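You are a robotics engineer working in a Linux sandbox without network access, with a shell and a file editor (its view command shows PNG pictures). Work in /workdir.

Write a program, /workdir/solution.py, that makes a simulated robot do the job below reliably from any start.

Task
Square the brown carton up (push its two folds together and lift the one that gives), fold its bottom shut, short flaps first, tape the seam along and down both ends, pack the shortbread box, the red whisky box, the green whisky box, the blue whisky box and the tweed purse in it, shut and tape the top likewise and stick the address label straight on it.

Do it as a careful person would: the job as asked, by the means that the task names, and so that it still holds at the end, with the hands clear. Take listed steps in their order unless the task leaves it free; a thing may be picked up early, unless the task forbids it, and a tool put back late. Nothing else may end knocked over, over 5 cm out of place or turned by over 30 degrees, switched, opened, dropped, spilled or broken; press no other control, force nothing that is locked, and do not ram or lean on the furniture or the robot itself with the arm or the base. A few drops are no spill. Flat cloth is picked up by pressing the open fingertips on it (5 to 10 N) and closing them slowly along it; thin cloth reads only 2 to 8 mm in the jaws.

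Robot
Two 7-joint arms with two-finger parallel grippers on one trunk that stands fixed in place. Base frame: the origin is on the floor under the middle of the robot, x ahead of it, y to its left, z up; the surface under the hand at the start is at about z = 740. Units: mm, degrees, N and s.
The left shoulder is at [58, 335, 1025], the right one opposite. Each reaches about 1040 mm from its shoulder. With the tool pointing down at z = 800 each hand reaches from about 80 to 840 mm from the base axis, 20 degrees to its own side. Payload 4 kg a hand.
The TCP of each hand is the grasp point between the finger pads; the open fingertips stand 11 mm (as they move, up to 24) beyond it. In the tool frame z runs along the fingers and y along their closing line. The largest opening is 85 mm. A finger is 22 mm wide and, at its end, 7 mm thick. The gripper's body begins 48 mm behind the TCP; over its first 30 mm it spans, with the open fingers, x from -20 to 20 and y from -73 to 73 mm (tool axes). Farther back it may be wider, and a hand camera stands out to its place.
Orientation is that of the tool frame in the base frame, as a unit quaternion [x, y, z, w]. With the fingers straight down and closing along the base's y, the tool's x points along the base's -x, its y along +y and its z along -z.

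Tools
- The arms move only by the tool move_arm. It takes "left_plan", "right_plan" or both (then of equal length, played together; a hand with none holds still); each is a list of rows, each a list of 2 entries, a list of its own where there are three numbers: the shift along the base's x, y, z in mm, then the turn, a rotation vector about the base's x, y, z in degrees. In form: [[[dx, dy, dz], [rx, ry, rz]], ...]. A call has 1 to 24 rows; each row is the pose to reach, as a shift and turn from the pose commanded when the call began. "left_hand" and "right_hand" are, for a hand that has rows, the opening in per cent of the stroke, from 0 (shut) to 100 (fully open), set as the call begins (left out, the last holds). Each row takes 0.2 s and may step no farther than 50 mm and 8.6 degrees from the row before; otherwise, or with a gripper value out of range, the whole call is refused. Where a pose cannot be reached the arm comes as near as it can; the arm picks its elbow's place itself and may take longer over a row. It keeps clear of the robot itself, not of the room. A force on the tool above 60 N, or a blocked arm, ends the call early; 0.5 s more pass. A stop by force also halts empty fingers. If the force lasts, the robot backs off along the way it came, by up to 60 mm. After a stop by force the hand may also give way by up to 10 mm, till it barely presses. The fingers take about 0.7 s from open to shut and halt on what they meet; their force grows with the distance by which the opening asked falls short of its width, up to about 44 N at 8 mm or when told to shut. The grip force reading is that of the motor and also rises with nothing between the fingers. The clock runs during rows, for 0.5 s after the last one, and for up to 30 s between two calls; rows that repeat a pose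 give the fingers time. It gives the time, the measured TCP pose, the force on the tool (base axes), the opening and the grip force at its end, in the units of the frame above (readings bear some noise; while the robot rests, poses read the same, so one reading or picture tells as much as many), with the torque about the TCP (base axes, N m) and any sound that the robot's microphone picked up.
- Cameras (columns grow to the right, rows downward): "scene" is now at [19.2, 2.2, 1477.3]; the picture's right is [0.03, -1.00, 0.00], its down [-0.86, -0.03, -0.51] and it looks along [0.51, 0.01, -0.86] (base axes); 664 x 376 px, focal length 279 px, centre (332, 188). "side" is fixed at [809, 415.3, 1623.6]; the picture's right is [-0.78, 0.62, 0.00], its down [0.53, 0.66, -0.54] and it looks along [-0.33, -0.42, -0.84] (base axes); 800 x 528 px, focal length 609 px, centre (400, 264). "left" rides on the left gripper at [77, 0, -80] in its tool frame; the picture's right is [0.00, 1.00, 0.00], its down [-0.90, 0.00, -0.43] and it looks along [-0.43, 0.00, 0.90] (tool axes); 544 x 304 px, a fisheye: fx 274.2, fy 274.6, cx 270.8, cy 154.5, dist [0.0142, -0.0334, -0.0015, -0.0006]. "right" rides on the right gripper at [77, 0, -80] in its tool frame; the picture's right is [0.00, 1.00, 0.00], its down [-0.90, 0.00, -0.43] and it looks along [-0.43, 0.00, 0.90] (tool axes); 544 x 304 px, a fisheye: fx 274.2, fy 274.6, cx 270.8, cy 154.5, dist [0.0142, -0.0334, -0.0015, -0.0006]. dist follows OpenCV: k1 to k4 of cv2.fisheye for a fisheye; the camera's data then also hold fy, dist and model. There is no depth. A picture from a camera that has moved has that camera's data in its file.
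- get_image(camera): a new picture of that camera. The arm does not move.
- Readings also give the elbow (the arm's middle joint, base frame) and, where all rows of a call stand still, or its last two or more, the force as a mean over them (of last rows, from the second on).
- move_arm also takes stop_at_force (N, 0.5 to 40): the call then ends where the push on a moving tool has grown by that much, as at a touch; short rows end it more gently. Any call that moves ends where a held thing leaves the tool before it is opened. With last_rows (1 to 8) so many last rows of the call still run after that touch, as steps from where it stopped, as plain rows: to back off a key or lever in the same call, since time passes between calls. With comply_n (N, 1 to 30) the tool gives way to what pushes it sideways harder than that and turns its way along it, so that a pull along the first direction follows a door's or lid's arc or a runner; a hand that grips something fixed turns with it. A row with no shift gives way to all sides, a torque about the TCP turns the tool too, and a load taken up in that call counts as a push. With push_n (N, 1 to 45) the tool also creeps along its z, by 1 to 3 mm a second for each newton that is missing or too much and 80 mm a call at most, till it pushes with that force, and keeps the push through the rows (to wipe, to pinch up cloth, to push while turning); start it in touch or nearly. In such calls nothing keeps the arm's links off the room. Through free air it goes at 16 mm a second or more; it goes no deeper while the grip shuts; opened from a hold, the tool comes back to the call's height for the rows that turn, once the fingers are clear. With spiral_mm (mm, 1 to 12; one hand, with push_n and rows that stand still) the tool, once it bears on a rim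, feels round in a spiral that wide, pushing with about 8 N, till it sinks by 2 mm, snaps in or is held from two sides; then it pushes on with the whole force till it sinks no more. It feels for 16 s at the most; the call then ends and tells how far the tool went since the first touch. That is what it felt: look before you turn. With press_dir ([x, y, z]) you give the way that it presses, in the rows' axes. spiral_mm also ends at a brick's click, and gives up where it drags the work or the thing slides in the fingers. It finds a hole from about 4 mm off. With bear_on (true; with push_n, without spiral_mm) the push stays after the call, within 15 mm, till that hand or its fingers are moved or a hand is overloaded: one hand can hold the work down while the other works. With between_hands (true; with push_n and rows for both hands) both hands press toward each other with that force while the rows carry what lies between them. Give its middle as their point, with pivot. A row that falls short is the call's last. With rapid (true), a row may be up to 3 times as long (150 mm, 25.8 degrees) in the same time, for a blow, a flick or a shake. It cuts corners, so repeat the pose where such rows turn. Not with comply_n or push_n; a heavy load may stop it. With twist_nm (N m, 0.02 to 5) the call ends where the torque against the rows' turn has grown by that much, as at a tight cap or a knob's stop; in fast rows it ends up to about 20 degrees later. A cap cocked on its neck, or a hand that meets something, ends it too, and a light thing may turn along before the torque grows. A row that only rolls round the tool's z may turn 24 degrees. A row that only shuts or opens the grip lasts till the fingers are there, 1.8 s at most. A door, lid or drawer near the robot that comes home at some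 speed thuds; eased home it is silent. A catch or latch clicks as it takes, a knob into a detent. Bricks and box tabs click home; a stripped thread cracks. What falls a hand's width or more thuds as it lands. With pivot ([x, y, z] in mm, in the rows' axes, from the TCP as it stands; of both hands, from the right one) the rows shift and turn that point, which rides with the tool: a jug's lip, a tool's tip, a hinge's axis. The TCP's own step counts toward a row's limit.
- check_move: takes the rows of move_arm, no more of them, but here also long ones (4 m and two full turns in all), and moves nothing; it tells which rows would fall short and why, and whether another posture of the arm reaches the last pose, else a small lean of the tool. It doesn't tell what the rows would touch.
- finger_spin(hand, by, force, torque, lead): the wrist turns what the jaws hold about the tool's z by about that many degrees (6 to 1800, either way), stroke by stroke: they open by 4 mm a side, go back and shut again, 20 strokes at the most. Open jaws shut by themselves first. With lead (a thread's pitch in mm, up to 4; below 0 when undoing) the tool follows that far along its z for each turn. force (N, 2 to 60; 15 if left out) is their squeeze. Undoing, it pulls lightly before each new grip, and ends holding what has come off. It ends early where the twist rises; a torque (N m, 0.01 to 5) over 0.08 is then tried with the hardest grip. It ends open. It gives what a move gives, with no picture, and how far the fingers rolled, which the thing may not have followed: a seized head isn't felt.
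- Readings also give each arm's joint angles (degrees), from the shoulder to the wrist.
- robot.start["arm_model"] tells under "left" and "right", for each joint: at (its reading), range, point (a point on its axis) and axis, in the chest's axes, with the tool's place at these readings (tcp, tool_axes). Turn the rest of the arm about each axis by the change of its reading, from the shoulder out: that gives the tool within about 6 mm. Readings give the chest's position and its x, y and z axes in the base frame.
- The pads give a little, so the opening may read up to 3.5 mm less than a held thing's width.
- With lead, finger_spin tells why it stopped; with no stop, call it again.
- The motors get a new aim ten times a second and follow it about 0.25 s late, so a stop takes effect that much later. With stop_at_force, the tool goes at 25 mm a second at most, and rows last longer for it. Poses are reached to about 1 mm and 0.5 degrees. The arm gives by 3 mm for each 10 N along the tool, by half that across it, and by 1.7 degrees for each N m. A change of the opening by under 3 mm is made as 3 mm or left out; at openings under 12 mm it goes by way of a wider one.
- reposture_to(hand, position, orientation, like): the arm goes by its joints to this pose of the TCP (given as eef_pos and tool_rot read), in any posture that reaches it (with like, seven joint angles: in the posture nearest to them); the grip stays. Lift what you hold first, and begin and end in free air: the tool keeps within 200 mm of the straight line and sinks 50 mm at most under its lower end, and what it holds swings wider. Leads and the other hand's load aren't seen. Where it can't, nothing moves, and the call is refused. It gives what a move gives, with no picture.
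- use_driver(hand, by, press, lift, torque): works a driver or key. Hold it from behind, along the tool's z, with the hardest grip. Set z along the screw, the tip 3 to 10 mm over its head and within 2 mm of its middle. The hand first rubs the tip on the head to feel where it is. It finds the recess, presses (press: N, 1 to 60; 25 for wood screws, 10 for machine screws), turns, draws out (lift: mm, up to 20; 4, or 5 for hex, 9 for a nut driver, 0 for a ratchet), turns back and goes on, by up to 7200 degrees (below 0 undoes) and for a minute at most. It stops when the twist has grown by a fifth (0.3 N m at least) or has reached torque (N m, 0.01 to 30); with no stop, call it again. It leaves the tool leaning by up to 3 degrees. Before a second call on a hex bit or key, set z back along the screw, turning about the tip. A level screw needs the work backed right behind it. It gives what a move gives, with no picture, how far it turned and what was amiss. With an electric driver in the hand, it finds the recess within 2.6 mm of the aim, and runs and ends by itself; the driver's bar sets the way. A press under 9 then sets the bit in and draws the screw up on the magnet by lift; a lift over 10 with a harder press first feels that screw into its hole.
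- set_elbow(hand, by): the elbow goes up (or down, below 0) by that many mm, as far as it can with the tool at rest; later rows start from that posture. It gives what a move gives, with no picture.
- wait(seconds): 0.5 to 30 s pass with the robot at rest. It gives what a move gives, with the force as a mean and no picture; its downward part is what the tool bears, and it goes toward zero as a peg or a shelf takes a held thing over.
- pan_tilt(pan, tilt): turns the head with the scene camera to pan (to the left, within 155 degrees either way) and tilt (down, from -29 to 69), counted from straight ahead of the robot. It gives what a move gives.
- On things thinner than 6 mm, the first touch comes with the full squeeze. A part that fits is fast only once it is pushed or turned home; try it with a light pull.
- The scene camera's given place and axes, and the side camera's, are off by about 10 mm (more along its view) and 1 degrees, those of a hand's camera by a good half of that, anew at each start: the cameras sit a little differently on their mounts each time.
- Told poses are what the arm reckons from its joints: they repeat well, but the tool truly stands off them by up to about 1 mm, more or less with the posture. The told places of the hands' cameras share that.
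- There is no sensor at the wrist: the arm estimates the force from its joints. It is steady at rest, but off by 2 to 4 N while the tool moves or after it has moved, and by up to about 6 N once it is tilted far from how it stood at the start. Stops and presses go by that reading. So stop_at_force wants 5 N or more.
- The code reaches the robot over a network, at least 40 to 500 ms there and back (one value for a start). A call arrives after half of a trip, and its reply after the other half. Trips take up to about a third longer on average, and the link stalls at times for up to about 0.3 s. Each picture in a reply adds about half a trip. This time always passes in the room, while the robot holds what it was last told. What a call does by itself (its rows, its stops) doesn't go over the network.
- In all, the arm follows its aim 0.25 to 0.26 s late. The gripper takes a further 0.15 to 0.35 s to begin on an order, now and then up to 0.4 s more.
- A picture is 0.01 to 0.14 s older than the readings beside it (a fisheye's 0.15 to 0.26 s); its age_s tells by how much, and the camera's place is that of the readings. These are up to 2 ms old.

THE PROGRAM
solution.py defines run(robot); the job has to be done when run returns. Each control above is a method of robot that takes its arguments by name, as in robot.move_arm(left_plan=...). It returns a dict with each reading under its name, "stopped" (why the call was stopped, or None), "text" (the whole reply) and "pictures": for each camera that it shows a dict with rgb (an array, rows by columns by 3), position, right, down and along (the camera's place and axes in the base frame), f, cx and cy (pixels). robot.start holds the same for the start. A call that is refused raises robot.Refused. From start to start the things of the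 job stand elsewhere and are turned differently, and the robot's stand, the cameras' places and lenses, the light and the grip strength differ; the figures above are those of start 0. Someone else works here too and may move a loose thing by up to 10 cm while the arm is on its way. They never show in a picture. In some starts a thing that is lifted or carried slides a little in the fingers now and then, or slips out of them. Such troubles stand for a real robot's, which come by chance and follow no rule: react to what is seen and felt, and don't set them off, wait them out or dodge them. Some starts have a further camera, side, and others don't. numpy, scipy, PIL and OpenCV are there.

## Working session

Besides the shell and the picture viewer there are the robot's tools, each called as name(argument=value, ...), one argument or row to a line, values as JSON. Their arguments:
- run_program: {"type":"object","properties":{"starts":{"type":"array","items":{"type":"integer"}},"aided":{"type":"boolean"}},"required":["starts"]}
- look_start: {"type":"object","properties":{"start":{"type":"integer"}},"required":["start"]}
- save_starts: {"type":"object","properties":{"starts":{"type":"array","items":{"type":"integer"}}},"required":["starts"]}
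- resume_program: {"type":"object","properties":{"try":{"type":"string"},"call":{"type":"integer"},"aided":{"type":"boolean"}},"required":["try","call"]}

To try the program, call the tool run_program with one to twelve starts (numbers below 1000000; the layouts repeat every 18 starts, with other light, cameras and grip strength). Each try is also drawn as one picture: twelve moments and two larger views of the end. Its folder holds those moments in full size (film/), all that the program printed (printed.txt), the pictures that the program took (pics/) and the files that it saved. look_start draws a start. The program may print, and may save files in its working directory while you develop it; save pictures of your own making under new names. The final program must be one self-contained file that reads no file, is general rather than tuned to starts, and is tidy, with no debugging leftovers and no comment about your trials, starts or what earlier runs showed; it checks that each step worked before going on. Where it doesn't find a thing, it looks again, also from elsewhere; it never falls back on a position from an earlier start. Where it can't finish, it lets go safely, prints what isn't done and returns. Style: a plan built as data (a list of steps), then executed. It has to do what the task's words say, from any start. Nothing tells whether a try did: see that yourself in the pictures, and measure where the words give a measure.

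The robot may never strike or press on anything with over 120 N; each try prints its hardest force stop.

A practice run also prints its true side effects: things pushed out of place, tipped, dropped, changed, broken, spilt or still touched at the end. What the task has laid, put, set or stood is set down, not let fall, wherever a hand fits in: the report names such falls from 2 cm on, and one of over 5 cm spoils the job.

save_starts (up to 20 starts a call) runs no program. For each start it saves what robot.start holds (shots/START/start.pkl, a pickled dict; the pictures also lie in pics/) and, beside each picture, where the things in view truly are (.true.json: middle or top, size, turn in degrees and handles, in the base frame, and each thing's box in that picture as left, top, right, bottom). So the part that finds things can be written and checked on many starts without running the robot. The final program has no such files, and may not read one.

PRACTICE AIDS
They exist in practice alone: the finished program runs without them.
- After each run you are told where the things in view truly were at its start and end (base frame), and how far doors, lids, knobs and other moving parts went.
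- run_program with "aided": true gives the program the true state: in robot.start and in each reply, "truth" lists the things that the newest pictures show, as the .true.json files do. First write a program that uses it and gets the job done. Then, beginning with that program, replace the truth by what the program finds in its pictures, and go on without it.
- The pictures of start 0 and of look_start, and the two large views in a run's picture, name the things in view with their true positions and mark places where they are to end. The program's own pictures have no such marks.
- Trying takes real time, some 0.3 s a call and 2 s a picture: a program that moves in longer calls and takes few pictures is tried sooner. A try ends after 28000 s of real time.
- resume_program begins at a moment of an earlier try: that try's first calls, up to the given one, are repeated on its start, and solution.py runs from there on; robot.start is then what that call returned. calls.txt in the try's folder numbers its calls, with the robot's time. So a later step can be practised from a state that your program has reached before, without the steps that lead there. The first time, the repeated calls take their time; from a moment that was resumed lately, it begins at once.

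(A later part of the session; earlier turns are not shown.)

run_program(
  starts=[96,97,98,99,100,101,102,103,104,108,109,113],
)

```text
start 96: the program ran to its end; ended at 676 s after 381 calls; force stops 0; side effects: none; picture: runs/079_start96/film.png
truly, at the start (base frame, mm): brown carton middle [448.0, 8.0, 742.0], turned -90.0 degrees; shortbread box middle [636.0, 251.0, 758.0], turned 98.0 degrees; brown carton inside top [404.0, 8.0, 818.0], turned -90.0 degrees; whisky box middle [360.0, 249.0, 758.0], turned 66.0 degrees; whisky box middle [452.0, 199.0, 758.0], turned -78.0 degrees; whisky box middle [534.0, 253.0, 758.0], turned -87.0 degrees; tweed purse middle [789.0, 277.0, 752.0], turned 38.0 degrees; address label middle [749.0, -342.0, 815.0], turned -99.0 degrees; brown carton back top flap middle [536.0, -143.0, 751.0], turned to 0.0 degrees (shut 90.0, open 0.0); brown carton back wall middle [447.0, -142.0, 751.0], turned to 178.0 degrees (shut 90.0, open 0.0); brown carton right wall middle [447.0, -177.0, 744.0], turned to 2.0 degrees (shut 90.0, open 0.0); red tape gun middle [514.0, -325.0, 769.0], turned 17.0 degrees; brown carton back bottom flap middle [359.0, -142.0, 751.0], turned to 0.0 degrees (shut 90.0, open 0.0); brown carton right bottom flap middle [362.0, -177.0, 744.0], turned to -0.0 degrees (shut 90.0, open 0.0); brown carton front top flap middle [537.0, 7.0, 742.0], turned to 0.0 degrees (shut 90.0, open 0.0); brown carton left top flap middle [533.0, 42.0, 748.0], turned to 0.0 degrees (shut 90.0, open 0.0)
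truly, at the end (base frame, mm): brown carton middle [435.0, 29.0, 742.0], turned -85.0 degrees; shortbread box middle [636.0, 251.0, 758.0], turned 98.0 degrees; brown carton inside top [390.0, 25.0, 819.0], turned -85.0 degrees; whisky box middle [360.0, 249.0, 758.0], turned 66.0 degrees; whisky box middle [459.0, 235.0, 758.0], turned -68.0 degrees; whisky box middle [534.0, 253.0, 758.0], turned -87.0 degrees; tweed purse middle [789.0, 277.0, 752.0], turned 38.0 degrees; address label middle [749.0, -342.0, 815.0], turned -99.0 degrees; yellow connector middle [371.0, 361.0, 748.0], turned -180.0 degrees; oak stave middle [534.0, -468.0, 815.0], turned 0.0 degrees; white connector middle [419.0, 361.0, 748.0], turned -180.0 degrees; oak stave middle [535.0, -505.0, 815.0], turned 0.0 degrees; small hoop middle [418.0, -503.0, 747.0], turned 90.0 degrees; red connector middle [469.0, 361.0, 748.0], turned -180.0 degrees; oak stave middle [535.0, -542.0, 815.0], turned 0.0 degrees; oak stave middle [535.0, -579.0, 815.0], turned 0.0 degrees
truly, parts that move: brown carton back top flap turns from 90 (shut) to 0 (open) degrees: 0 at the start, -1.6 to 1.5 on the way, 1.4 at the end; brown carton back wall turns from 90 (shut) to 0 (open) degrees: 178 at the start, 45 to 178 on the way, 142.3 at the end; brown carton right wall turns from 90 (shut) to 0 (open) degrees: 2 at the start, 2 to 135 on the way, 37.7 at the end; brown carton back bottom flap turns from 90 (shut) to 0 (open) degrees: 0 at the start, 0 to 0.1 on the way, 0.1 at the end; brown carton right bottom flap turns from 90 (shut) to 0 (open) degrees: -0 at the start, -0.2 to -0 on the way, -0.2 at the end; brown carton front top flap turns from 90 (shut) to 0 (open) degrees: 0 at the start, 0 to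 7.3 on the way, 7.3 at the end; brown carton left top flap turns from 90 (shut) to 0 (open) degrees: 0 at the start, -1.2 to 0 on the way, -1.2 at the end; brown carton front bottom flap turns from 90 (shut) to 0 (open) degrees: 0 at the start, 0 to 0.1 on the way, 0.1 at the end
fold the short bottom flaps: the carton is not to be seen
fold the short bottom flaps: the carton is not to be seen
fold the short bottom flaps: the carton is not to be seen
fold the short bottom flaps: the carton is not to be seen
fold the short bottom flaps: the carton is not to be seen
fold the short bottom flaps: the carton is not to be seen
fold the short bottom flaps: the carton is not to be seen
Not done: fold the short bottom flaps; crease them; turn the bottom seam lengthwise; fold the long bottom flaps; tape the bottom; lay the carton on its side; stand it upright; spread the long top flaps; pack the shortbread box; pack the red whisky box; pack the green whisky box; pack the blue whisky box; pack the tweed purse; fold the top shut; turn the top seam lengthwise; tape the top; turn the parcel for the label; stick the label on; put the gun back; check the label

start 97: the program ran to its end; ended at 1284 s after 726 calls; force stops 0; side effects: none; picture: runs/079_start97/film.png
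truly, at the start (base frame, mm): brown carton middle [506.0, -77.0, 742.0], turned -122.0 degrees; shortbread box middle [630.0, 142.0, 758.0], turned -91.0 degrees; brown carton inside top [468.0, -54.0, 818.0], turned -122.0 degrees; whisky box middle [406.0, 213.0, 758.0], turned -94.0 degrees; whisky box middle [519.0, 160.0, 758.0], turned -128.0 degrees; whisky box middle [711.0, 135.0, 758.0], turned 67.0 degrees; tweed purse middle [738.0, -56.0, 752.0], turned -144.0 degrees; address label middle [778.0, -406.0, 815.0], turned -106.0 degrees; brown carton back top flap middle [503.0, -252.0, 751.0], turned to 0.0 degrees (shut 90.0, open 0.0); red tape gun middle [488.0, -399.0, 769.0], turned -5.0 degrees; red connector middle [504.0, 308.0, 748.0], turned 175.0 degrees; brown carton back wall middle [427.0, -205.0, 751.0], turned to 178.0 degrees (shut 90.0, open 0.0); white connector middle [454.0, 313.0, 748.0], turned 175.0 degrees; blue connector middle [554.0, 303.0, 748.0], turned 175.0 degrees; oak stave middle [556.0, -529.0, 815.0], turned -5.0 degrees; yellow connector middle [407.0, 317.0, 748.0], turned 175.0 degrees
truly, at the end (base frame, mm): brown carton middle [571.0, 171.0, 792.0], turned -47.0 degrees; shortbread box middle [462.0, 173.0, 765.0], turned -137.0 degrees; brown carton inside top [516.0, 118.0, 748.0], turned -47.0 degrees; whisky box middle [506.0, 127.0, 761.0], turned -136.0 degrees; whisky box middle [542.0, 89.0, 765.0], turned -137.0 degrees; whisky box middle [493.0, 141.0, 799.0], turned 43.0 degrees; tweed purse middle [536.0, 97.0, 794.0], turned -140.0 degrees; address label middle [494.0, 92.0, 845.0], turned 42.0 degrees; oak stave middle [492.0, -523.0, 815.0], turned -5.0 degrees; oak stave middle [489.0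, -560.0, 815.0], turned -5.0 degrees; yellow connector middle [407.0, 317.0, 748.0], turned 175.0 degrees; brown carton left top flap middle [468.0, 171.0, 839.0], turned to 89.8 degrees (shut 90.0, open 0.0); red tape gun middle [486.0, -399.0, 769.0], turned -4.0 degrees; white connector middle [454.0, 313.0, 748.0], turned 175.0 degrees; oak stave middle [486.0, -597.0, 815.0], turned -5.0 degrees; small hoop middle [373.0, -548.0, 747.0], turned 85.0 degrees
truly, parts that move: brown carton back top flap turns from 90 (shut) to 0 (open) degrees: 0 at the start, -64.5 to 90.3 on the way, 90.1 at the end; brown carton back wall turns from 90 (shut) to 0 (open) degrees: 178 at the start, 45.4 to 178 on the way, 92.5 at the end; brown carton front top flap turns from 90 (shut) to 0 (open) degrees: 0 at the start, -46.3 to 90.3 on the way, 90.1 at the end; brown carton left top flap turns from 90 (shut) to 0 (open) degrees: 0 at the start, 0 to 96.9 on the way, 89.8 at the end; brown carton back bottom flap turns from 90 (shut) to 0 (open) degrees: 0 at the start, 0 to 90.3 on the way, 90 at the end; brown carton right bottom flap turns from 90 (shut) to 0 (open) degrees: -0 at the start, -0 to 149.8 on the way, 89.9 at the end; brown carton right wall turns from 90 (shut) to 0 (open) degrees: 2 at the start, 2 to 134.6 on the way, 87.5 at the end; brown carton front bottom flap turns from 90 (shut) to 0 (open) degrees: 0 at the start, 0 to 90.3 on the way, 90 at the end
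The parcel is packed, taped and labelled.

start 98: the program ran to its end; ended at 1307 s after 719 calls; force stops 0; side effects: none; picture: runs/079_start98/film.png
truly, at the start (base frame, mm): brown carton middle [507.0, 77.0, 742.0], turned -111.0 degrees; shortbread box middle [706.0, -25.0, 758.0], turned -172.0 degrees; brown carton inside top [465.0, 93.0, 818.0], turned -111.0 degrees; whisky box middle [372.0, 222.0, 758.0], turned 84.0 degrees; whisky box middle [474.0, 318.0, 758.0], turned -120.0 degrees; whisky box middle [642.0, 304.0, 758.0], turned -123.0 degrees; tweed purse middle [772.0, 371.0, 752.0], turned 23.0 degrees; address label middle [796.0, -270.0, 815.0], turned -91.0 degrees; red connector middle [529.0, 457.0, 748.0], turned 174.0 degrees; blue connector middle [578.0, 452.0, 748.0], turned 174.0 degrees; white connector middle [479.0, 462.0, 748.0], turned 174.0 degrees; yellow connector middle [431.0, 467.0, 748.0], turned 174.0 degrees; brown carton back wall middle [453.0, -63.0, 751.0], turned to 178.0 degrees (shut 90.0, open 0.0); brown carton right wall middle [441.0, -96.0, 744.0], turned to 2.0 degrees (shut 90.0, open 0.0); brown carton back top flap middle [536.0, -94.0, 751.0], turned to 0.0 degrees (shut 90.0, open 0.0); brown carton right top flap middle [520.0, -126.0, 744.0], turned to -0.0 degrees (shut 90.0, open 0.0)
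truly, at the end (base frame, mm): shortbread box middle [465.0, 300.0, 765.0], turned -136.0 degrees; brown carton inside top [519.0, 245.0, 748.0], turned -46.0 degrees; whisky box middle [510.0, 254.0, 761.0], turned 45.0 degrees; whisky box middle [546.0, 215.0, 765.0], turned -136.0 degrees; tweed purse middle [540.0, 227.0, 794.0], turned 44.0 degrees; address label middle [497.0, 218.0, 845.0], turned 44.0 degrees; brown carton left top flap middle [470.0, 296.0, 839.0], turned to 89.8 degrees (shut 90.0, open 0.0); oak stave middle [502.0, -411.0, 815.0], turned -6.0 degrees; brown carton left wall middle [443.0, 322.0, 792.0], turned to 87.5 degrees (shut 90.0, open 0.0); oak stave middle [498.0, -448.0, 815.0], turned -6.0 degrees; oak stave middle [506.0, -374.0, 815.0], turned -6.0 degrees; oak stave middle [495.0, -484.0, 815.0], turned -6.0 degrees; oak stave middle [491.0, -521.0, 815.0], turned -6.0 degrees; small hoop middle [386.0, -397.0, 747.0], turned 84.0 degrees; marked tap stave middle [487.0, -558.0, 815.0], turned -6.0 degrees; brown carton back top flap middle [495.0, 213.0, 843.0], turned to 90.1 degrees (shut 90.0, open 0.0)
truly, parts that move: brown carton back wall turns from 90 (shut) to 0 (open) degrees: 178 at the start, 45 to 178 on the way, 92.5 at the end; brown carton right wall turns from 90 (shut) to 0 (open) degrees: 2 at the start, 2 to 135 on the way, 87.5 at the end; brown carton back top flap turns from 90 (shut) to 0 (open) degrees: 0 at the start, -59.7 to 90.3 on the way, 90.1 at the end; brown carton right top flap turns from 90 (shut) to 0 (open) degrees: -0 at the start, -0 to 90.1 on the way, 89.8 at the end; brown carton back bottom flap turns from 90 (shut) to 0 (open) degrees: 0 at the start, 0 to 90.3 on the way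, 90 at the end; brown carton right bottom flap turns from 90 (shut) to 0 (open) degrees: -0 at the start, -0 to 149.2 on the way, 89.7 at the end; brown carton front bottom flap turns from 90 (shut) to 0 (open) degrees: 0 at the start, -0.1 to 90.3 on the way, 90 at the end; brown carton left bottom flap turns from 90 (shut) to 0 (open) degrees: 0 at the start, 0 to 149.7 on the way, 89.7 at the end
The parcel is packed, taped and labelled.

start 99: the program ran to its end; ended at 1412 s after 714 calls; force stops 0; side effects: none; picture: runs/079_start99/film.png
truly, at the start (base frame, mm): brown carton middle [559.0, 115.0, 742.0], turned -94.0 degrees; shortbread box middle [816.0, 100.0, 758.0], turned -112.0 degrees; brown carton inside top [515.0, 118.0, 818.0], turned -94.0 degrees; whisky box middle [459.0, 332.0, 758.0], turned -94.0 degrees; whisky box middle [529.0, 328.0, 758.0], turned -92.0 degrees; whisky box middle [668.0, 284.0, 758.0], turned 28.0 degrees; tweed purse middle [803.0, 240.0, 752.0], turned 94.0 degrees; address label middle [786.0, -260.0, 815.0], turned -94.0 degrees; brown carton back bottom flap middle [461.0, -29.0, 751.0], turned to 0.0 degrees (shut 90.0, open 0.0); brown carton back wall middle [550.0, -34.0, 751.0], turned to 178.0 degrees (shut 90.0, open 0.0); brown carton front bottom flap middle [470.0, 121.0, 742.0], turned to 0.0 degrees (shut 90.0, open 0.0); brown carton back top flap middle [638.0, -40.0, 751.0], turned to 0.0 degrees (shut 90.0, open 0.0); white connector middle [503.0, 469.0, 748.0], turned 176.0 degrees; red connector middle [553.0, 465.0, 748.0], turned 176.0 degrees; brown carton left bottom flap middle [477.0, 156.0, 748.0], turned to 0.0 degrees (shut 90.0, open 0.0); yellow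 connector middle [455.0, 472.0, 748.0], turned 176.0 degrees
truly, at the end (base frame, mm): brown carton middle [596.0, 320.0, 792.0], turned -46.0 degrees; shortbread box middle [489.0, 323.0, 765.0], turned -138.0 degrees; brown carton inside top [541.0, 267.0, 748.0], turned -46.0 degrees; whisky box middle [532.0, 275.0, 761.0], turned -137.0 degrees; whisky box middle [570.0, 236.0, 765.0], turned -137.0 degrees; whisky box middle [520.0, 292.0, 799.0], turned 43.0 degrees; tweed purse middle [563.0, 245.0, 795.0], turned 44.0 degrees; address label middle [518.0, 240.0, 845.0], turned 43.0 degrees; brown carton left top flap middle [493.0, 319.0, 839.0], turned to 89.8 degrees (shut 90.0, open 0.0); brown carton left wall middle [466.0, 346.0, 792.0], turned to 87.5 degrees (shut 90.0, open 0.0); brown carton back top flap middle [517.0, 236.0, 843.0], turned to 90.1 degrees (shut 90.0, open 0.0); small hoop middle [446.0, -394.0, 747.0], turned 86.0 degrees; brown carton front top flap middle [569.0, 294.0, 843.0], turned to 90.1 degrees (shut 90.0, open 0.0); oak stave middle [562.0, -403.0, 815.0], turned -4.0 degrees; oak stave middle [560.0, -439.0, 815.0], turned -4.0 degrees; oak stave middle [565.0, -366.0, 815.0], turned -4.0 degrees
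truly, parts that move: brown carton back bottom flap turns from 90 (shut) to 0 (open) degrees: 0 at the start, 0 to 90.3 on the way, 90 at the end; brown carton back wall turns from 90 (shut) to 0 (open) degrees: 178 at the start, 45 to 178 on the way, 92.5 at the end; brown carton front bottom flap turns from 90 (shut) to 0 (open) degrees: 0 at the start, 0 to 90.3 on the way, 90 at the end; brown carton back top flap turns from 90 (shut) to 0 (open) degrees: 0 at the start, -53.6 to 90.3 on the way, 90.1 at the end; brown carton left bottom flap turns from 90 (shut) to 0 (open) degrees: 0 at the start, 0 to 149.5 on the way, 89.7 at the end; brown carton left wall turns from 90 (shut) to 0 (open) degrees: 2 at the start, 2 to 99.6 on the way, 87.5 at the end; brown carton front top flap turns from 90 (shut) to 0 (open) degrees: 0 at the start, -59.5 to 90.3 on the way, 90.1 at the end; brown carton right bottom flap turns from 90 (shut) to 0 (open) degrees: -0 at the start, -0 to 148.6 on the way, 89.9 at the end
The parcel is packed, taped and labelled.

start 100: the program ran to its end; ended at 1315 s after 728 calls; force stops 0; side effects: none; picture: runs/079_start100/film.png
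truly, at the start (base frame, mm): brown carton middle [389.0, 147.0, 742.0], turned -91.0 degrees; shortbread box middle [490.0, 382.0, 758.0], turned 77.0 degrees; brown carton inside top [344.0, 148.0, 818.0], turned -91.0 degrees; whisky box middle [327.0, 381.0, 758.0], turned -165.0 degrees; whisky box middle [626.0, 224.0, 758.0], turned 68.0 degrees; whisky box middle [419.0, 356.0, 758.0], turned -93.0 degrees; tweed purse middle [648.0, 407.0, 752.0], turned 45.0 degrees; address label middle [631.0, -218.0, 815.0], turned -91.0 degrees; blue connector middle [417.0, 496.0, 748.0], turned 179.0 degrees; brown carton back wall middle [385.0, -3.0, 751.0], turned to 178.0 degrees (shut 90.0, open 0.0); red connector middle [367.0, 497.0, 748.0], turned 179.0 degrees; brown carton back bottom flap middle [297.0, -1.0, 751.0], turned to 0.0 degrees (shut 90.0, open 0.0); brown carton back top flap middle [474.0, -5.0, 751.0], turned to 0.0 degrees (shut 90.0, open 0.0); white connector middle [317.0, 498.0, 748.0], turned 179.0 degrees; red tape gun middle [410.0, -193.0, 769.0], turned -1.0 degrees; brown carton front bottom flap middle [300.0, 149.0, 742.0], turned to 0.0 degrees (shut 90.0, open 0.0)
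truly, at the end (base frame, mm): brown carton middle [508.0, 335.0, 792.0], turned -47.0 degrees; shortbread box middle [398.0, 338.0, 765.0], turned 44.0 degrees; brown carton inside top [452.0, 283.0, 748.0], turned -47.0 degrees; whisky box middle [441.0, 291.0, 761.0], turned 43.0 degrees; whisky box middle [479.0, 253.0, 765.0], turned 43.0 degrees; whisky box middle [430.0, 307.0, 799.0], turned -136.0 degrees; tweed purse middle [472.0, 263.0, 794.0], turned 40.0 degrees; address label middle [429.0, 258.0, 845.0], turned 44.0 degrees; brown carton left top flap middle [405.0, 336.0, 839.0], turned to 89.8 degrees (shut 90.0, open 0.0); oak stave middle [413.0, -407.0, 815.0], turned -1.0 degrees; oak stave middle [414.0, -370.0, 815.0], turned -1.0 degrees; oak stave middle [412.0, -444.0, 815.0], turned -1.0 degrees; oak stave middle [415.0, -333.0, 815.0], turned -1.0 degrees; oak stave middle [412.0, -481.0, 815.0], turned -1.0 degrees; brown carton left wall middle [378.0, 363.0, 792.0], turned to 87.5 degrees (shut 90.0, open 0.0); brown carton front top flap middle [480.0, 309.0, 843.0], turned to 90.1 degrees (shut 90.0, open 0.0)
truly, parts that move: brown carton back wall turns from 90 (shut) to 0 (open) degrees: 178 at the start, 45 to 178 on the way, 92.5 at the end; brown carton back bottom flap turns from 90 (shut) to 0 (open) degrees: 0 at the start, 0 to 90.3 on the way, 90 at the end; brown carton back top flap turns from 90 (shut) to 0 (open) degrees: 0 at the start, -62.9 to 90.3 on the way, 90.2 at the end; brown carton front bottom flap turns from 90 (shut) to 0 (open) degrees: 0 at the start, 0 to 90.3 on the way, 90 at the end; brown carton front top flap turns from 90 (shut) to 0 (open) degrees: 0 at the start, -51.7 to 90.3 on the way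, 90.1 at the end; brown carton left top flap turns from 90 (shut) to 0 (open) degrees: 0 at the start, 0 to 90 on the way, 89.8 at the end; brown carton left wall turns from 90 (shut) to 0 (open) degrees: 2 at the start, 2 to 96.8 on the way, 87.5 at the end; brown carton right wall turns from 90 (shut) to 0 (open) degrees: 2 at the start, 2 to 135 on the way, 87.5 at the end
The parcel is packed, taped and labelled.

start 101: the program ran to its end; ended at 1553 s after 738 calls; force stops 0; side effects: none; picture: runs/079_start101/film.png
truly, at the start (base frame, mm): brown carton middle [479.0, 141.0, 742.0], turned -90.0 degrees; shortbread box middle [685.0, 18.0, 758.0], turned -166.0 degrees; brown carton inside top [435.0, 141.0, 818.0], turned -90.0 degrees; whisky box middle [340.0, 303.0, 758.0], turned -85.0 degrees; whisky box middle [424.0, 339.0, 758.0], turned -84.0 degrees; whisky box middle [491.0, 332.0, 758.0], turned -94.0 degrees; tweed purse middle [683.0, 195.0, 752.0], turned -112.0 degrees; address label middle [739.0, -281.0, 815.0], turned -70.0 degrees; brown carton back bottom flap middle [390.0, -9.0, 751.0], turned to 0.0 degrees (shut 90.0, open 0.0); brown carton right bottom flap middle [394.0, -44.0, 744.0], turned to -0.0 degrees (shut 90.0, open 0.0); brown carton back wall middle [479.0, -9.0, 751.0], turned to 178.0 degrees (shut 90.0, open 0.0); brown carton right wall middle [479.0, -44.0, 744.0], turned to 2.0 degrees (shut 90.0, open 0.0); blue connector middle [487.0, 476.0, 748.0], turned -178.0 degrees; red connector middle [437.0, 474.0, 748.0], turned -178.0 degrees; brown carton front bottom flap middle [390.0, 141.0, 742.0], turned to 0.0 degrees (shut 90.0, open 0.0); brown carton left bottom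 flap middle [394.0, 176.0, 748.0], turned to 0.0 degrees (shut 90.0, open 0.0)
truly, at the end (base frame, mm): shortbread box middle [438.0, 316.0, 765.0], turned 43.0 degrees; brown carton inside top [492.0, 263.0, 748.0], turned -46.0 degrees; whisky box middle [483.0, 270.0, 761.0], turned -136.0 degrees; whisky box middle [520.0, 230.0, 765.0], turned -136.0 degrees; whisky box middle [469.0, 284.0, 799.0], turned -136.0 degrees; tweed purse middle [513.0, 235.0, 795.0], turned -139.0 degrees; address label middle [470.0, 237.0, 845.0], turned 45.0 degrees; brown carton left top flap middle [444.0, 314.0, 839.0], turned to 89.8 degrees (shut 90.0, open 0.0); brown carton left wall middle [417.0, 341.0, 792.0], turned to 87.5 degrees (shut 90.0, open 0.0); brown carton back top flap middle [469.0, 231.0, 843.0], turned to 90.1 degrees (shut 90.0, open 0.0); brown carton front top flap middle [520.0, 289.0, 843.0], turned to 90.1 degrees (shut 90.0, open 0.0); oak stave middle [526.0, -389.0, 815.0], turned 2.0 degrees; oak stave middle [527.0, -426.0, 815.0], turned 2.0 degrees; oak stave middle [525.0, -352.0, 815.0], turned 2.0 degrees; oak stave middle [528.0, -463.0, 815.0], turned 2.0 degrees; yellow connector middle [339.0, 472.0, 748.0], turned -178.0 degrees
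truly, parts that move: brown carton back bottom flap turns from 90 (shut) to 0 (open) degrees: 0 at the start, -0.9 to 90.3 on the way, 90 at the end; brown carton right bottom flap turns from 90 (shut) to 0 (open) degrees: -0 at the start, -0 to 149.6 on the way, 89.7 at the end; brown carton back wall turns from 90 (shut) to 0 (open) degrees: 178 at the start, 45 to 178 on the way, 92.5 at the end; brown carton right wall turns from 90 (shut) to 0 (open) degrees: 2 at the start, 2 to 135 on the way, 87.5 at the end; brown carton front bottom flap turns from 90 (shut) to 0 (open) degrees: 0 at the start, 0 to 90.3 on the way, 90 at the end; brown carton left bottom flap turns from 90 (shut) to 0 (open) degrees: 0 at the start, 0 to 147.8 on the way, 89.7 at the end; brown carton back top flap turns from 90 (shut) to 0 (open) degrees: 0 at the start, -57.8 to 90.3 on the way, 90.1 at the end; brown carton right top flap turns from 90 (shut) to 0 (open) degrees: -0 at the start, -0 to 90.8 on the way, 89.8 at the end
The parcel is packed, taped and labelled.

start 102: the program ran to its end; ended at 1326 s after 738 calls; force stops 0; side effects: none; picture: runs/079_start102/film.png
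truly, at the start (base frame, mm): brown carton middle [452.0, -11.0, 742.0], turned -83.0 degrees; shortbread box middle [515.0, 255.0, 758.0], turned -69.0 degrees; brown carton inside top [408.0, -17.0, 818.0], turned -83.0 degrees; whisky box middle [348.0, 138.0, 758.0], turned 10.0 degrees; whisky box middle [335.0, 237.0, 758.0], turned -129.0 degrees; whisky box middle [660.0, 213.0, 758.0], turned 98.0 degrees; tweed purse middle [670.0, 10.0, 752.0], turned 10.0 degrees; address label middle [736.0, -338.0, 815.0], turned -116.0 degrees; brown carton back wall middle [471.0, -160.0, 751.0], turned to 178.0 degrees (shut 90.0, open 0.0); brown carton back bottom flap middle [382.0, -171.0, 751.0], turned to 0.0 degrees (shut 90.0, open 0.0); brown carton right wall middle [475.0, -195.0, 744.0], turned to 2.0 degrees (shut 90.0, open 0.0); brown carton right bottom flap middle [391.0, -205.0, 744.0], turned to -0.0 degrees (shut 90.0, open 0.0); brown carton back top flap middle [559.0, -149.0, 751.0], turned to 0.0 degrees (shut 90.0, open 0.0); brown carton right top flap middle [559.0, -185.0, 744.0], turned to -0.0 degrees (shut 90.0, open 0.0); brown carton front bottom flap middle [364.0, -22.0, 742.0], turned to 0.0 degrees (shut 90.0, open 0.0); brown carton left wall middle [448.0, 23.0, 748.0], turned to 2.0 degrees (shut 90.0, open 0.0)
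truly, at the end (base frame, mm): brown carton middle [534.0, 206.0, 792.0], turned -46.0 degrees; shortbread box middle [427.0, 209.0, 765.0], turned -137.0 degrees; whisky box middle [469.0, 161.0, 761.0], turned -136.0 degrees; whisky box middle [505.0, 123.0, 765.0], turned -137.0 degrees; whisky box middle [457.0, 176.0, 799.0], turned 43.0 degrees; tweed purse middle [495.0, 132.0, 794.0], turned -134.0 degrees; address label middle [454.0, 126.0, 845.0], turned 44.0 degrees; brown carton left top flap middle [431.0, 205.0, 839.0], turned to 89.8 degrees (shut 90.0, open 0.0); oak stave middle [503.0, -481.0, 815.0], turned 5.0 degrees; white connector middle [321.0, 336.0, 748.0], turned -175.0 degrees; red connector middle [371.0, 340.0, 748.0], turned -175.0 degrees; oak stave middle [506.0, -517.0, 815.0], turned 5.0 degrees; brown carton left wall middle [403.0, 231.0, 792.0], turned to 87.4 degrees (shut 90.0, open 0.0); yellow connector middle [273.0, 332.0, 748.0], turned -175.0 degrees; blue connector middle [421.0, 344.0, 748.0], turned -175.0 degrees; red tape gun middle [456.0, -356.0, 769.0], turned 6.0 degrees
truly, parts that move: brown carton back wall turns from 90 (shut) to 0 (open) degrees: 178 at the start, 46.8 to 178 on the way, 92.6 at the end; brown carton back bottom flap turns from 90 (shut) to 0 (open) degrees: 0 at the start, -0.1 to 90.3 on the way, 90 at the end; brown carton right wall turns from 90 (shut) to 0 (open) degrees: 2 at the start, 2 to 133.2 on the way, 87.4 at the end; brown carton right bottom flap turns from 90 (shut) to 0 (open) degrees: -0 at the start, -0 to 149.5 on the way, 89.7 at the end; brown carton back top flap turns from 90 (shut) to 0 (open) degrees: 0 at the start, -54.7 to 90.3 on the way, 90.1 at the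 end; brown carton right top flap turns from 90 (shut) to 0 (open) degrees: -0 at the start, -0 to 90 on the way, 89.8 at the end; brown carton front bottom flap turns from 90 (shut) to 0 (open) degrees: 0 at the start, 0 to 90.3 on the way, 90 at the end; brown carton left wall turns from 90 (shut) to 0 (open) degrees: 2 at the start, 2 to 97.3 on the way, 87.4 at the end
The parcel is packed, taped and labelled.

start 103: the program ran to its end; ended at 1405 s after 733 calls; force stops 0; side effects: none; picture: runs/079_start103/film.png
truly, at the start (base frame, mm): brown carton middle [441.0, 85.0, 742.0], turned -87.0 degrees; shortbread box middle [562.0, 400.0, 758.0], turned -172.0 degrees; brown carton inside top [397.0, 83.0, 818.0], turned -87.0 degrees; whisky box middle [318.0, 290.0, 758.0], turned -88.0 degrees; whisky box middle [388.0, 293.0, 758.0], turned -86.0 degrees; whisky box middle [622.0, 166.0, 758.0], turned -57.0 degrees; tweed purse middle [494.0, 293.0, 752.0], turned -140.0 degrees; address label middle [708.0, -263.0, 815.0], turned -87.0 degrees; brown carton back bottom flap middle [360.0, -69.0, 751.0], turned to 0.0 degrees (shut 90.0, open 0.0); brown carton back wall middle [448.0, -65.0, 751.0], turned to 178.0 degrees (shut 90.0, open 0.0); brown carton front bottom flap middle [353.0, 81.0, 742.0], turned to 0.0 degrees (shut 90.0, open 0.0); brown carton left bottom flap middle [355.0, 116.0, 748.0], turned to 0.0 degrees (shut 90.0, open 0.0); brown carton back top flap middle [537.0, -61.0, 751.0], turned to 0.0 degrees (shut 90.0, open 0.0); brown carton left wall middle [440.0, 120.0, 748.0], turned to 2.0 degrees (shut 90.0, open 0.0); red connector middle [397.0, 432.0, 748.0], turned -177.0 degrees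; blue connector middle [447.0, 435.0, 748.0], turned -177.0 degrees
truly, at the end (base frame, mm): brown carton middle [544.0, 283.0, 792.0], turned -47.0 degrees; shortbread box middle [436.0, 286.0, 765.0], turned 42.0 degrees; brown carton inside top [488.0, 231.0, 748.0], turned -47.0 degrees; whisky box middle [479.0, 238.0, 761.0], turned -137.0 degrees; whisky box middle [516.0, 198.0, 765.0], turned -137.0 degrees; whisky box middle [466.0, 254.0, 799.0], turned -137.0 degrees; tweed purse middle [508.0, 204.0, 795.0], turned -138.0 degrees; address label middle [465.0, 204.0, 845.0], turned 44.0 degrees; brown carton left top flap middle [441.0, 283.0, 839.0], turned to 89.8 degrees (shut 90.0, open 0.0); brown carton left wall middle [414.0, 310.0, 792.0], turned to 87.5 degrees (shut 90.0, open 0.0); oak stave middle [500.0, -392.0, 815.0], turned 3.0 degrees; oak stave middle [501.0, -429.0, 815.0], turned 3.0 degrees; oak stave middle [503.0, -466.0, 815.0], turned 3.0 degrees; brown carton front top flap middle [517.0, 257.0, 843.0], turned to 90.1 degrees (shut 90.0, open 0.0); white connector middle [347.0, 430.0, 748.0], turned -177.0 degrees; yellow connector middle [299.0, 428.0, 748.0], turned -177.0 degrees
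truly, parts that move: brown carton back bottom flap turns from 90 (shut) to 0 (open) degrees: 0 at the start, 0 to 90.3 on the way, 90 at the end; brown carton back wall turns from 90 (shut) to 0 (open) degrees: 178 at the start, 45 to 178 on the way, 92.5 at the end; brown carton front bottom flap turns from 90 (shut) to 0 (open) degrees: 0 at the start, 0 to 90.3 on the way, 90 at the end; brown carton left bottom flap turns from 90 (shut) to 0 (open) degrees: 0 at the start, 0 to 149 on the way, 89.7 at the end; brown carton back top flap turns from 90 (shut) to 0 (open) degrees: 0 at the start, -53.4 to 90.3 on the way, 90.1 at the end; brown carton left wall turns from 90 (shut) to 0 (open) degrees: 2 at the start, 2 to 97.2 on the way, 87.5 at the end; brown carton right bottom flap turns from 90 (shut) to 0 (open) degrees: -0 at the start, -0 to 146.8 on the way, 89.9 at the end; brown carton right wall turns from 90 (shut) to 0 (open) degrees: 2 at the start, 2 to 135 on the way, 87.5 at the end
The parcel is packed, taped and labelled.

start 104: the program ran to its end; ended at 1246 s after 707 calls; force stops 0; side effects: none; picture: runs/079_start104/film.png
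truly, at the start (base frame, mm): brown carton middle [482.0, 162.0, 742.0], turned -51.0 degrees; shortbread box middle [742.0, 459.0, 758.0], turned -78.0 degrees; brown carton inside top [447.0, 134.0, 818.0], turned -51.0 degrees; whisky box middle [373.0, 352.0, 758.0], turned 95.0 degrees; whisky box middle [511.0, 377.0, 758.0], turned -44.0 degrees; whisky box middle [647.0, 376.0, 758.0], turned -37.0 degrees; tweed purse middle [750.0, 201.0, 752.0], turned 32.0 degrees; address label middle [842.0, -158.0, 815.0], turned -102.0 degrees; brown carton back bottom flap middle [508.0, -10.0, 751.0], turned to 0.0 degrees (shut 90.0, open 0.0); brown carton front bottom flap middle [413.0, 105.0, 742.0], turned to 0.0 degrees (shut 90.0, open 0.0); brown carton left bottom flap middle [394.0, 135.0, 748.0], turned to 0.0 degrees (shut 90.0, open 0.0); red connector middle [439.0, 520.0, 748.0], turned -174.0 degrees; white connector middle [390.0, 514.0, 748.0], turned -174.0 degrees; blue connector middle [489.0, 526.0, 748.0], turned -174.0 degrees; yellow connector middle [342.0, 509.0, 748.0], turned -174.0 degrees; brown carton back wall middle [577.0, 46.0, 751.0], turned to 178.0 degrees (shut 90.0, open 0.0)
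truly, at the end (base frame, mm): brown carton middle [529.0, 364.0, 792.0], turned -46.0 degrees; shortbread box middle [420.0, 366.0, 765.0], turned -135.0 degrees; brown carton inside top [474.0, 310.0, 748.0], turned -46.0 degrees; whisky box middle [463.0, 318.0, 761.0], turned 45.0 degrees; whisky box middle [500.0, 281.0, 765.0], turned -136.0 degrees; whisky box middle [451.0, 334.0, 799.0], turned -135.0 degrees; tweed purse middle [494.0, 293.0, 794.0], turned 45.0 degrees; address label middle [450.0, 284.0, 845.0], turned 43.0 degrees; brown carton left top flap middle [426.0, 362.0, 839.0], turned to 89.8 degrees (shut 90.0, open 0.0); brown carton back top flap middle [451.0, 279.0, 843.0], turned to 90.1 degrees (shut 90.0, open 0.0); brown carton left wall middle [398.0, 388.0, 792.0], turned to 87.5 degrees (shut 90.0, open 0.0); brown carton front top flap middle [502.0, 337.0, 843.0], turned to 90.1 degrees (shut 90.0, open 0.0); brown carton back wall middle [423.0, 252.0, 792.0], turned to 92.5 degrees (shut 90.0, open 0.0); brown carton right top flap middle [526.0, 254.0, 839.0], turned to 89.8 degrees (shut 90.0, open 0.0); brown carton left bottom flap middle [426.0, 362.0, 745.0], turned to 89.7 degrees (shut 90.0, open 0.0); yellow connector middle [342.0, 509.0, 748.0], turned -174.0 degrees
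truly, parts that move: brown carton back bottom flap turns from 90 (shut) to 0 (open) degrees: 0 at the start, 0 to 90.3 on the way, 90 at the end; brown carton front bottom flap turns from 90 (shut) to 0 (open) degrees: 0 at the start, 0 to 90.3 on the way, 90 at the end; brown carton left bottom flap turns from 90 (shut) to 0 (open) degrees: 0 at the start, 0 to 148.8 on the way, 89.7 at the end; brown carton back wall turns from 90 (shut) to 0 (open) degrees: 178 at the start, 45 to 178 on the way, 92.5 at the end; brown carton back top flap turns from 90 (shut) to 0 (open) degrees: 0 at the start, -53.8 to 90.3 on the way, 90.1 at the end; brown carton left wall turns from 90 (shut) to 0 (open) degrees: 2 at the start, 2 to 97.3 on the way, 87.5 at the end; brown carton front top flap turns from 90 (shut) to 0 (open) degrees: 0 at the start, -60.2 to 90.3 on the way, 90.1 at the end; brown carton left top flap turns from 90 (shut) to 0 (open) degrees: 0 at the start, 0 to 90 on the way, 89.8 at the end
The parcel is packed, taped and labelled.

start 108: the program ran to its end; ended at 1467 s after 715 calls; force stops 0; side effects: none; picture: runs/079_start108/film.png
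truly, at the start (base frame, mm): brown carton middle [483.0, -17.0, 742.0], turned -86.0 degrees; shortbread box middle [566.0, 215.0, 758.0], turned -105.0 degrees; brown carton inside top [439.0, -21.0, 818.0], turned -86.0 degrees; whisky box middle [333.0, 197.0, 758.0], turned 94.0 degrees; whisky box middle [403.0, 183.0, 758.0], turned -85.0 degrees; whisky box middle [678.0, 57.0, 758.0], turned -149.0 degrees; tweed purse middle [722.0, 212.0, 752.0], turned 54.0 degrees; address label middle [710.0, -386.0, 815.0], turned -101.0 degrees; brown carton back wall middle [495.0, -167.0, 751.0], turned to 178.0 degrees (shut 90.0, open 0.0); brown carton right wall middle [497.0, -202.0, 744.0], turned to 2.0 degrees (shut 90.0, open 0.0); blue connector middle [495.0, 341.0, 748.0], turned 176.0 degrees; brown carton back top flap middle [583.0, -160.0, 751.0], turned to 0.0 degrees (shut 90.0, open 0.0); red connector middle [445.0, 344.0, 748.0], turned 176.0 degrees; brown carton right top flap middle [582.0, -195.0, 744.0], turned to -0.0 degrees (shut 90.0, open 0.0); brown carton back bottom flap middle [406.0, -173.0, 751.0], turned to 0.0 degrees (shut 90.0, open 0.0); white connector middle [395.0, 347.0, 748.0], turned 176.0 degrees
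truly, at the end (base frame, mm): brown carton middle [568.0, 193.0, 792.0], turned -48.0 degrees; shortbread box middle [460.0, 199.0, 765.0], turned -137.0 degrees; whisky box middle [502.0, 150.0, 761.0], turned 42.0 degrees; whisky box middle [537.0, 111.0, 765.0], turned -138.0 degrees; whisky box middle [488.0, 165.0, 799.0], turned -137.0 degrees; tweed purse middle [531.0, 122.0, 794.0], turned 42.0 degrees; address label middle [486.0, 116.0, 845.0], turned 41.0 degrees; oak stave middle [458.0, -487.0, 815.0], turned -4.0 degrees; oak stave middle [455.0, -524.0, 815.0], turned -4.0 degrees; oak stave middle [453.0, -561.0, 815.0], turned -4.0 degrees; yellow connector middle [348.0, 350.0, 748.0], turned 176.0 degrees; oak stave middle [522.0, -491.0, 815.0], turned -4.0 degrees; white connector middle [395.0, 347.0, 748.0], turned 176.0 degrees; brown carton left top flap middle [464.0, 194.0, 839.0], turned to 89.8 degrees (shut 90.0, open 0.0); oak stave middle [519.0, -528.0, 815.0], turned -4.0 degrees; small hoop middle [339.0, -515.0, 747.0], turned 86.0 degrees
truly, parts that move: brown carton back wall turns from 90 (shut) to 0 (open) degrees: 178 at the start, 46.8 to 178 on the way, 92.3 at the end; brown carton right wall turns from 90 (shut) to 0 (open) degrees: 2 at the start, 2 to 133.2 on the way, 87.7 at the end; brown carton back top flap turns from 90 (shut) to 0 (open) degrees: 0 at the start, -49.2 to 90.3 on the way, 90.2 at the end; brown carton right top flap turns from 90 (shut) to 0 (open) degrees: -0 at the start, -0 to 90 on the way, 89.8 at the end; brown carton back bottom flap turns from 90 (shut) to 0 (open) degrees: 0 at the start, -0.4 to 90.3 on the way, 90 at the end; brown carton right bottom flap turns from 90 (shut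) to 0 (open) degrees: -0 at the start, -0 to 148.7 on the way, 89.7 at the end; brown carton front bottom flap turns from 90 (shut) to 0 (open) degrees: 0 at the start, -0.2 to 90.3 on the way, 90 at the end; brown carton left bottom flap turns from 90 (shut) to 0 (open) degrees: 0 at the start, 0 to 146.1 on the way, 89.7 at the end
The parcel is packed, taped and labelled.

start 109: the program ran to its end; ended at 880 s after 471 calls; force stops 7, the hardest at 78 N; side effects: none; picture: runs/079_start109/film.png
truly, at the start (base frame, mm): brown carton middle [442.0, 50.0, 742.0], turned -95.0 degrees; shortbread box middle [674.0, 105.0, 758.0], turned 13.0 degrees; brown carton inside top [397.0, 54.0, 818.0], turned -95.0 degrees; whisky box middle [348.0, 270.0, 758.0], turned -96.0 degrees; whisky box middle [417.0, 263.0, 758.0], turned -94.0 degrees; whisky box middle [487.0, 257.0, 758.0], turned -97.0 degrees; tweed purse middle [627.0, 6.0, 752.0], turned -96.0 degrees; address label middle [657.0, -331.0, 815.0], turned -95.0 degrees; blue connector middle [495.0, 396.0, 748.0], turned 175.0 degrees; brown carton left wall middle [445.0, 85.0, 748.0], turned to 2.0 degrees (shut 90.0, open 0.0); red connector middle [446.0, 400.0, 748.0], turned 175.0 degrees; brown carton left top flap middle [529.0, 77.0, 748.0], turned to 0.0 degrees (shut 90.0, open 0.0); brown carton back wall middle [428.0, -99.0, 751.0], turned to 178.0 degrees (shut 90.0, open 0.0); white connector middle [396.0, 405.0, 748.0], turned 175.0 degrees; brown carton left bottom flap middle [360.0, 93.0, 748.0], turned to 0.0 degrees (shut 90.0, open 0.0); brown carton back top flap middle [516.0, -107.0, 751.0], turned to 0.0 degrees (shut 90.0, open 0.0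)
truly, at the end (base frame, mm): brown carton middle [317.0, -143.0, 854.0], turned 127.0 degrees; shortbread box middle [674.0, 105.0, 758.0], turned 13.0 degrees; brown carton inside top [399.0, -177.0, 857.0], turned 127.0 degrees; whisky box middle [348.0, 270.0, 758.0], turned -96.0 degrees; whisky box middle [418.0, 273.0, 758.0], turned -92.0 degrees; whisky box middle [499.0, 275.0, 758.0], turned -91.0 degrees; tweed purse middle [627.0, 6.0, 752.0], turned -96.0 degrees; address label middle [657.0, -331.0, 815.0], turned -95.0 degrees; brown carton right top flap middle [293.0, -251.0, 965.0], turned to 0.5 degrees (shut 90.0, open 0.0); brown carton right wall middle [361.0, -200.0, 965.0], turned to 92.4 degrees (shut 90.0, open 0.0); brown carton back top flap middle [339.0, -318.0, 853.0], turned to 1.3 degrees (shut 90.0, open 0.0); brown carton back wall middle [410.0, -265.0, 853.0], turned to 87.6 degrees (shut 90.0, open 0.0); oak stave middle [433.0, -431.0, 815.0], turned -5.0 degrees; oak stave middle [429.0, -467.0, 815.0], turned -5.0 degrees; oak stave middle [426.0, -504.0, 815.0], turned -5.0 degrees; brown carton front top flap middle [247.0, -197.0, 854.0], turned to 1.1 degrees (shut 90.0, open 0.0)
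truly, parts that move: brown carton left wall turns from 90 (shut) to 0 (open) degrees: 2 at the start, 2 to 97.5 on the way, 92.4 at the end; brown carton left top flap turns from 90 (shut) to 0 (open) degrees: 0 at the start, 0 to 0.7 on the way, 0.7 at the end; brown carton back wall turns from 90 (shut) to 0 (open) degrees: 178 at the start, 45.9 to 178 on the way, 87.6 at the end; brown carton left bottom flap turns from 90 (shut) to 0 (open) degrees: 0 at the start, 0 to 148.3 on the way, 89.8 at the end; brown carton back top flap turns from 90 (shut) to 0 (open) degrees: 0 at the start, -0.1 to 3.6 on the way, 1.3 at the end; brown carton back bottom flap turns from 90 (shut) to 0 (open) degrees: 0 at the start, -1 to 90.3 on the way, 90.1 at the end; brown carton front bottom flap turns from 90 (shut) to 0 (open) degrees: 0 at the start, -1 to 90.3 on the way, 90.1 at the end; brown carton right bottom flap turns from 90 (shut) to 0 (open) degrees: -0 at the start, -0 to 149.2 on the way, 89.9 at the end
stand it upright: the left hand fell short
spread the long top flaps: stopped (right hand): the force on the tool passed its limit at 63 N (the readings are from after the stop); the commanded pose is now the measured one
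spread the long top flaps: stopped (right hand): the force on the tool passed its limit at 78 N (the readings are from after the stop); the commanded pose is now the measured one
spread the long top flaps: stopped (right hand): the force on the tool passed its limit at 75 N (the readings are from after the stop); the commanded pose is now the measured one
spread the long top flaps: stopped (right hand): the force on the tool passed its limit at 70 N (the readings are from after the stop); the commanded pose is now the measured one
spread the long top flaps: stopped (right hand): the force on the tool passed its limit at 76 N (the readings are from after the stop); the commanded pose is now the measured one
spread the long top flaps: stopped (right hand): the force on the tool passed its limit at 73 N (the readings are from after the stop); the commanded pose is now the measured one
spread the long top flaps: stopped (right hand): the force on the tool passed its limit at 66 N (the readings are from after the stop); the commanded pose is now the measured one
Not done: spread the long top flaps; pack the shortbread box; pack the red whisky box; pack the green whisky box; pack the blue whisky box; pack the tweed purse; fold the top shut; turn the top seam lengthwise; tape the top; turn the parcel for the label; stick the label on; put the gun back; check the label

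start 113: the program ran to its end; ended at 1439 s after 739 calls; force stops 0; side effects: none; picture: runs/079_start113/film.png
truly, at the start (base frame, mm): brown carton middle [451.0, 76.0, 742.0], turned -94.0 degrees; shortbread box middle [559.0, 239.0, 758.0], turned -25.0 degrees; brown carton inside top [407.0, 79.0, 818.0], turned -94.0 degrees; whisky box middle [352.0, 294.0, 758.0], turned -94.0 degrees; whisky box middle [422.0, 289.0, 758.0], turned -92.0 degrees; whisky box middle [638.0, 70.0, 758.0], turned -131.0 degrees; tweed purse middle [674.0, 221.0, 752.0], turned -114.0 degrees; address label middle [675.0, -301.0, 815.0], turned -94.0 degrees; brown carton back bottom flap middle [352.0, -67.0, 751.0], turned to 0.0 degrees (shut 90.0, open 0.0); brown carton back wall middle [441.0, -74.0, 751.0], turned to 178.0 degrees (shut 90.0, open 0.0); brown carton right bottom flap middle [354.0, -103.0, 744.0], turned to -0.0 degrees (shut 90.0, open 0.0); brown carton right wall middle [438.0, -109.0, 744.0], turned to 2.0 degrees (shut 90.0, open 0.0); brown carton front bottom flap middle [363.0, 82.0, 742.0], turned to 0.0 degrees (shut 90.0, open 0.0); brown carton left bottom flap middle [369.0, 117.0, 748.0], turned to 0.0 degrees (shut 90.0, open 0.0); brown carton back top flap middle [529.0, -80.0, 751.0], turned to 0.0 degrees (shut 90.0, open 0.0); brown carton left wall middle [454.0, 111.0, 748.0], turned to 2.0 degrees (shut 90.0, open 0.0)
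truly, at the end (base frame, mm): shortbread box middle [458.0, 285.0, 765.0], turned -136.0 degrees; whisky box middle [502.0, 238.0, 761.0], turned -135.0 degrees; whisky box middle [538.0, 200.0, 765.0], turned -137.0 degrees; whisky box middle [489.0, 251.0, 799.0], turned -136.0 degrees; tweed purse middle [527.0, 206.0, 794.0], turned -137.0 degrees; address label middle [488.0, 203.0, 845.0], turned 43.0 degrees; oak stave middle [453.0, -405.0, 815.0], turned -4.0 degrees; oak stave middle [451.0, -442.0, 815.0], turned -4.0 degrees; brown carton left top flap middle [464.0, 281.0, 839.0], turned to 89.8 degrees (shut 90.0, open 0.0); oak stave middle [448.0, -479.0, 815.0], turned -4.0 degrees; oak stave middle [446.0, -516.0, 815.0], turned -4.0 degrees; brown carton left wall middle [436.0, 308.0, 792.0], turned to 87.5 degrees (shut 90.0, open 0.0); oak stave middle [517.0, -409.0, 815.0], turned -4.0 degrees; oak stave middle [443.0, -552.0, 815.0], turned -4.0 degrees; oak stave middle [515.0, -446.0, 815.0], turned -4.0 degrees; oak stave middle [512.0, -483.0, 815.0], turned -4.0 degrees
truly, parts that move: brown carton back bottom flap turns from 90 (shut) to 0 (open) degrees: 0 at the start, 0 to 90.3 on the way, 90 at the end; brown carton back wall turns from 90 (shut) to 0 (open) degrees: 178 at the start, 45.5 to 178 on the way, 92.5 at the end; brown carton right bottom flap turns from 90 (shut) to 0 (open) degrees: -0 at the start, -0 to 149.8 on the way, 89.7 at the end; brown carton right wall turns from 90 (shut) to 0 (open) degrees: 2 at the start, 2 to 134.5 on the way, 87.5 at the end; brown carton front bottom flap turns from 90 (shut) to 0 (open) degrees: 0 at the start, 0 to 90.3 on the way, 90 at the end; brown carton left bottom flap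 turns from 90 (shut) to 0 (open) degrees: 0 at the start, 0 to 148.2 on the way, 89.7 at the end; brown carton back top flap turns from 90 (shut) to 0 (open) degrees: 0 at the start, -60.3 to 90.3 on the way, 90.1 at the end; brown carton left wall turns from 90 (shut) to 0 (open) degrees: 2 at the start, 2 to 96.4 on the way, 87.5 at the end
The parcel is packed, taped and labelled.
```

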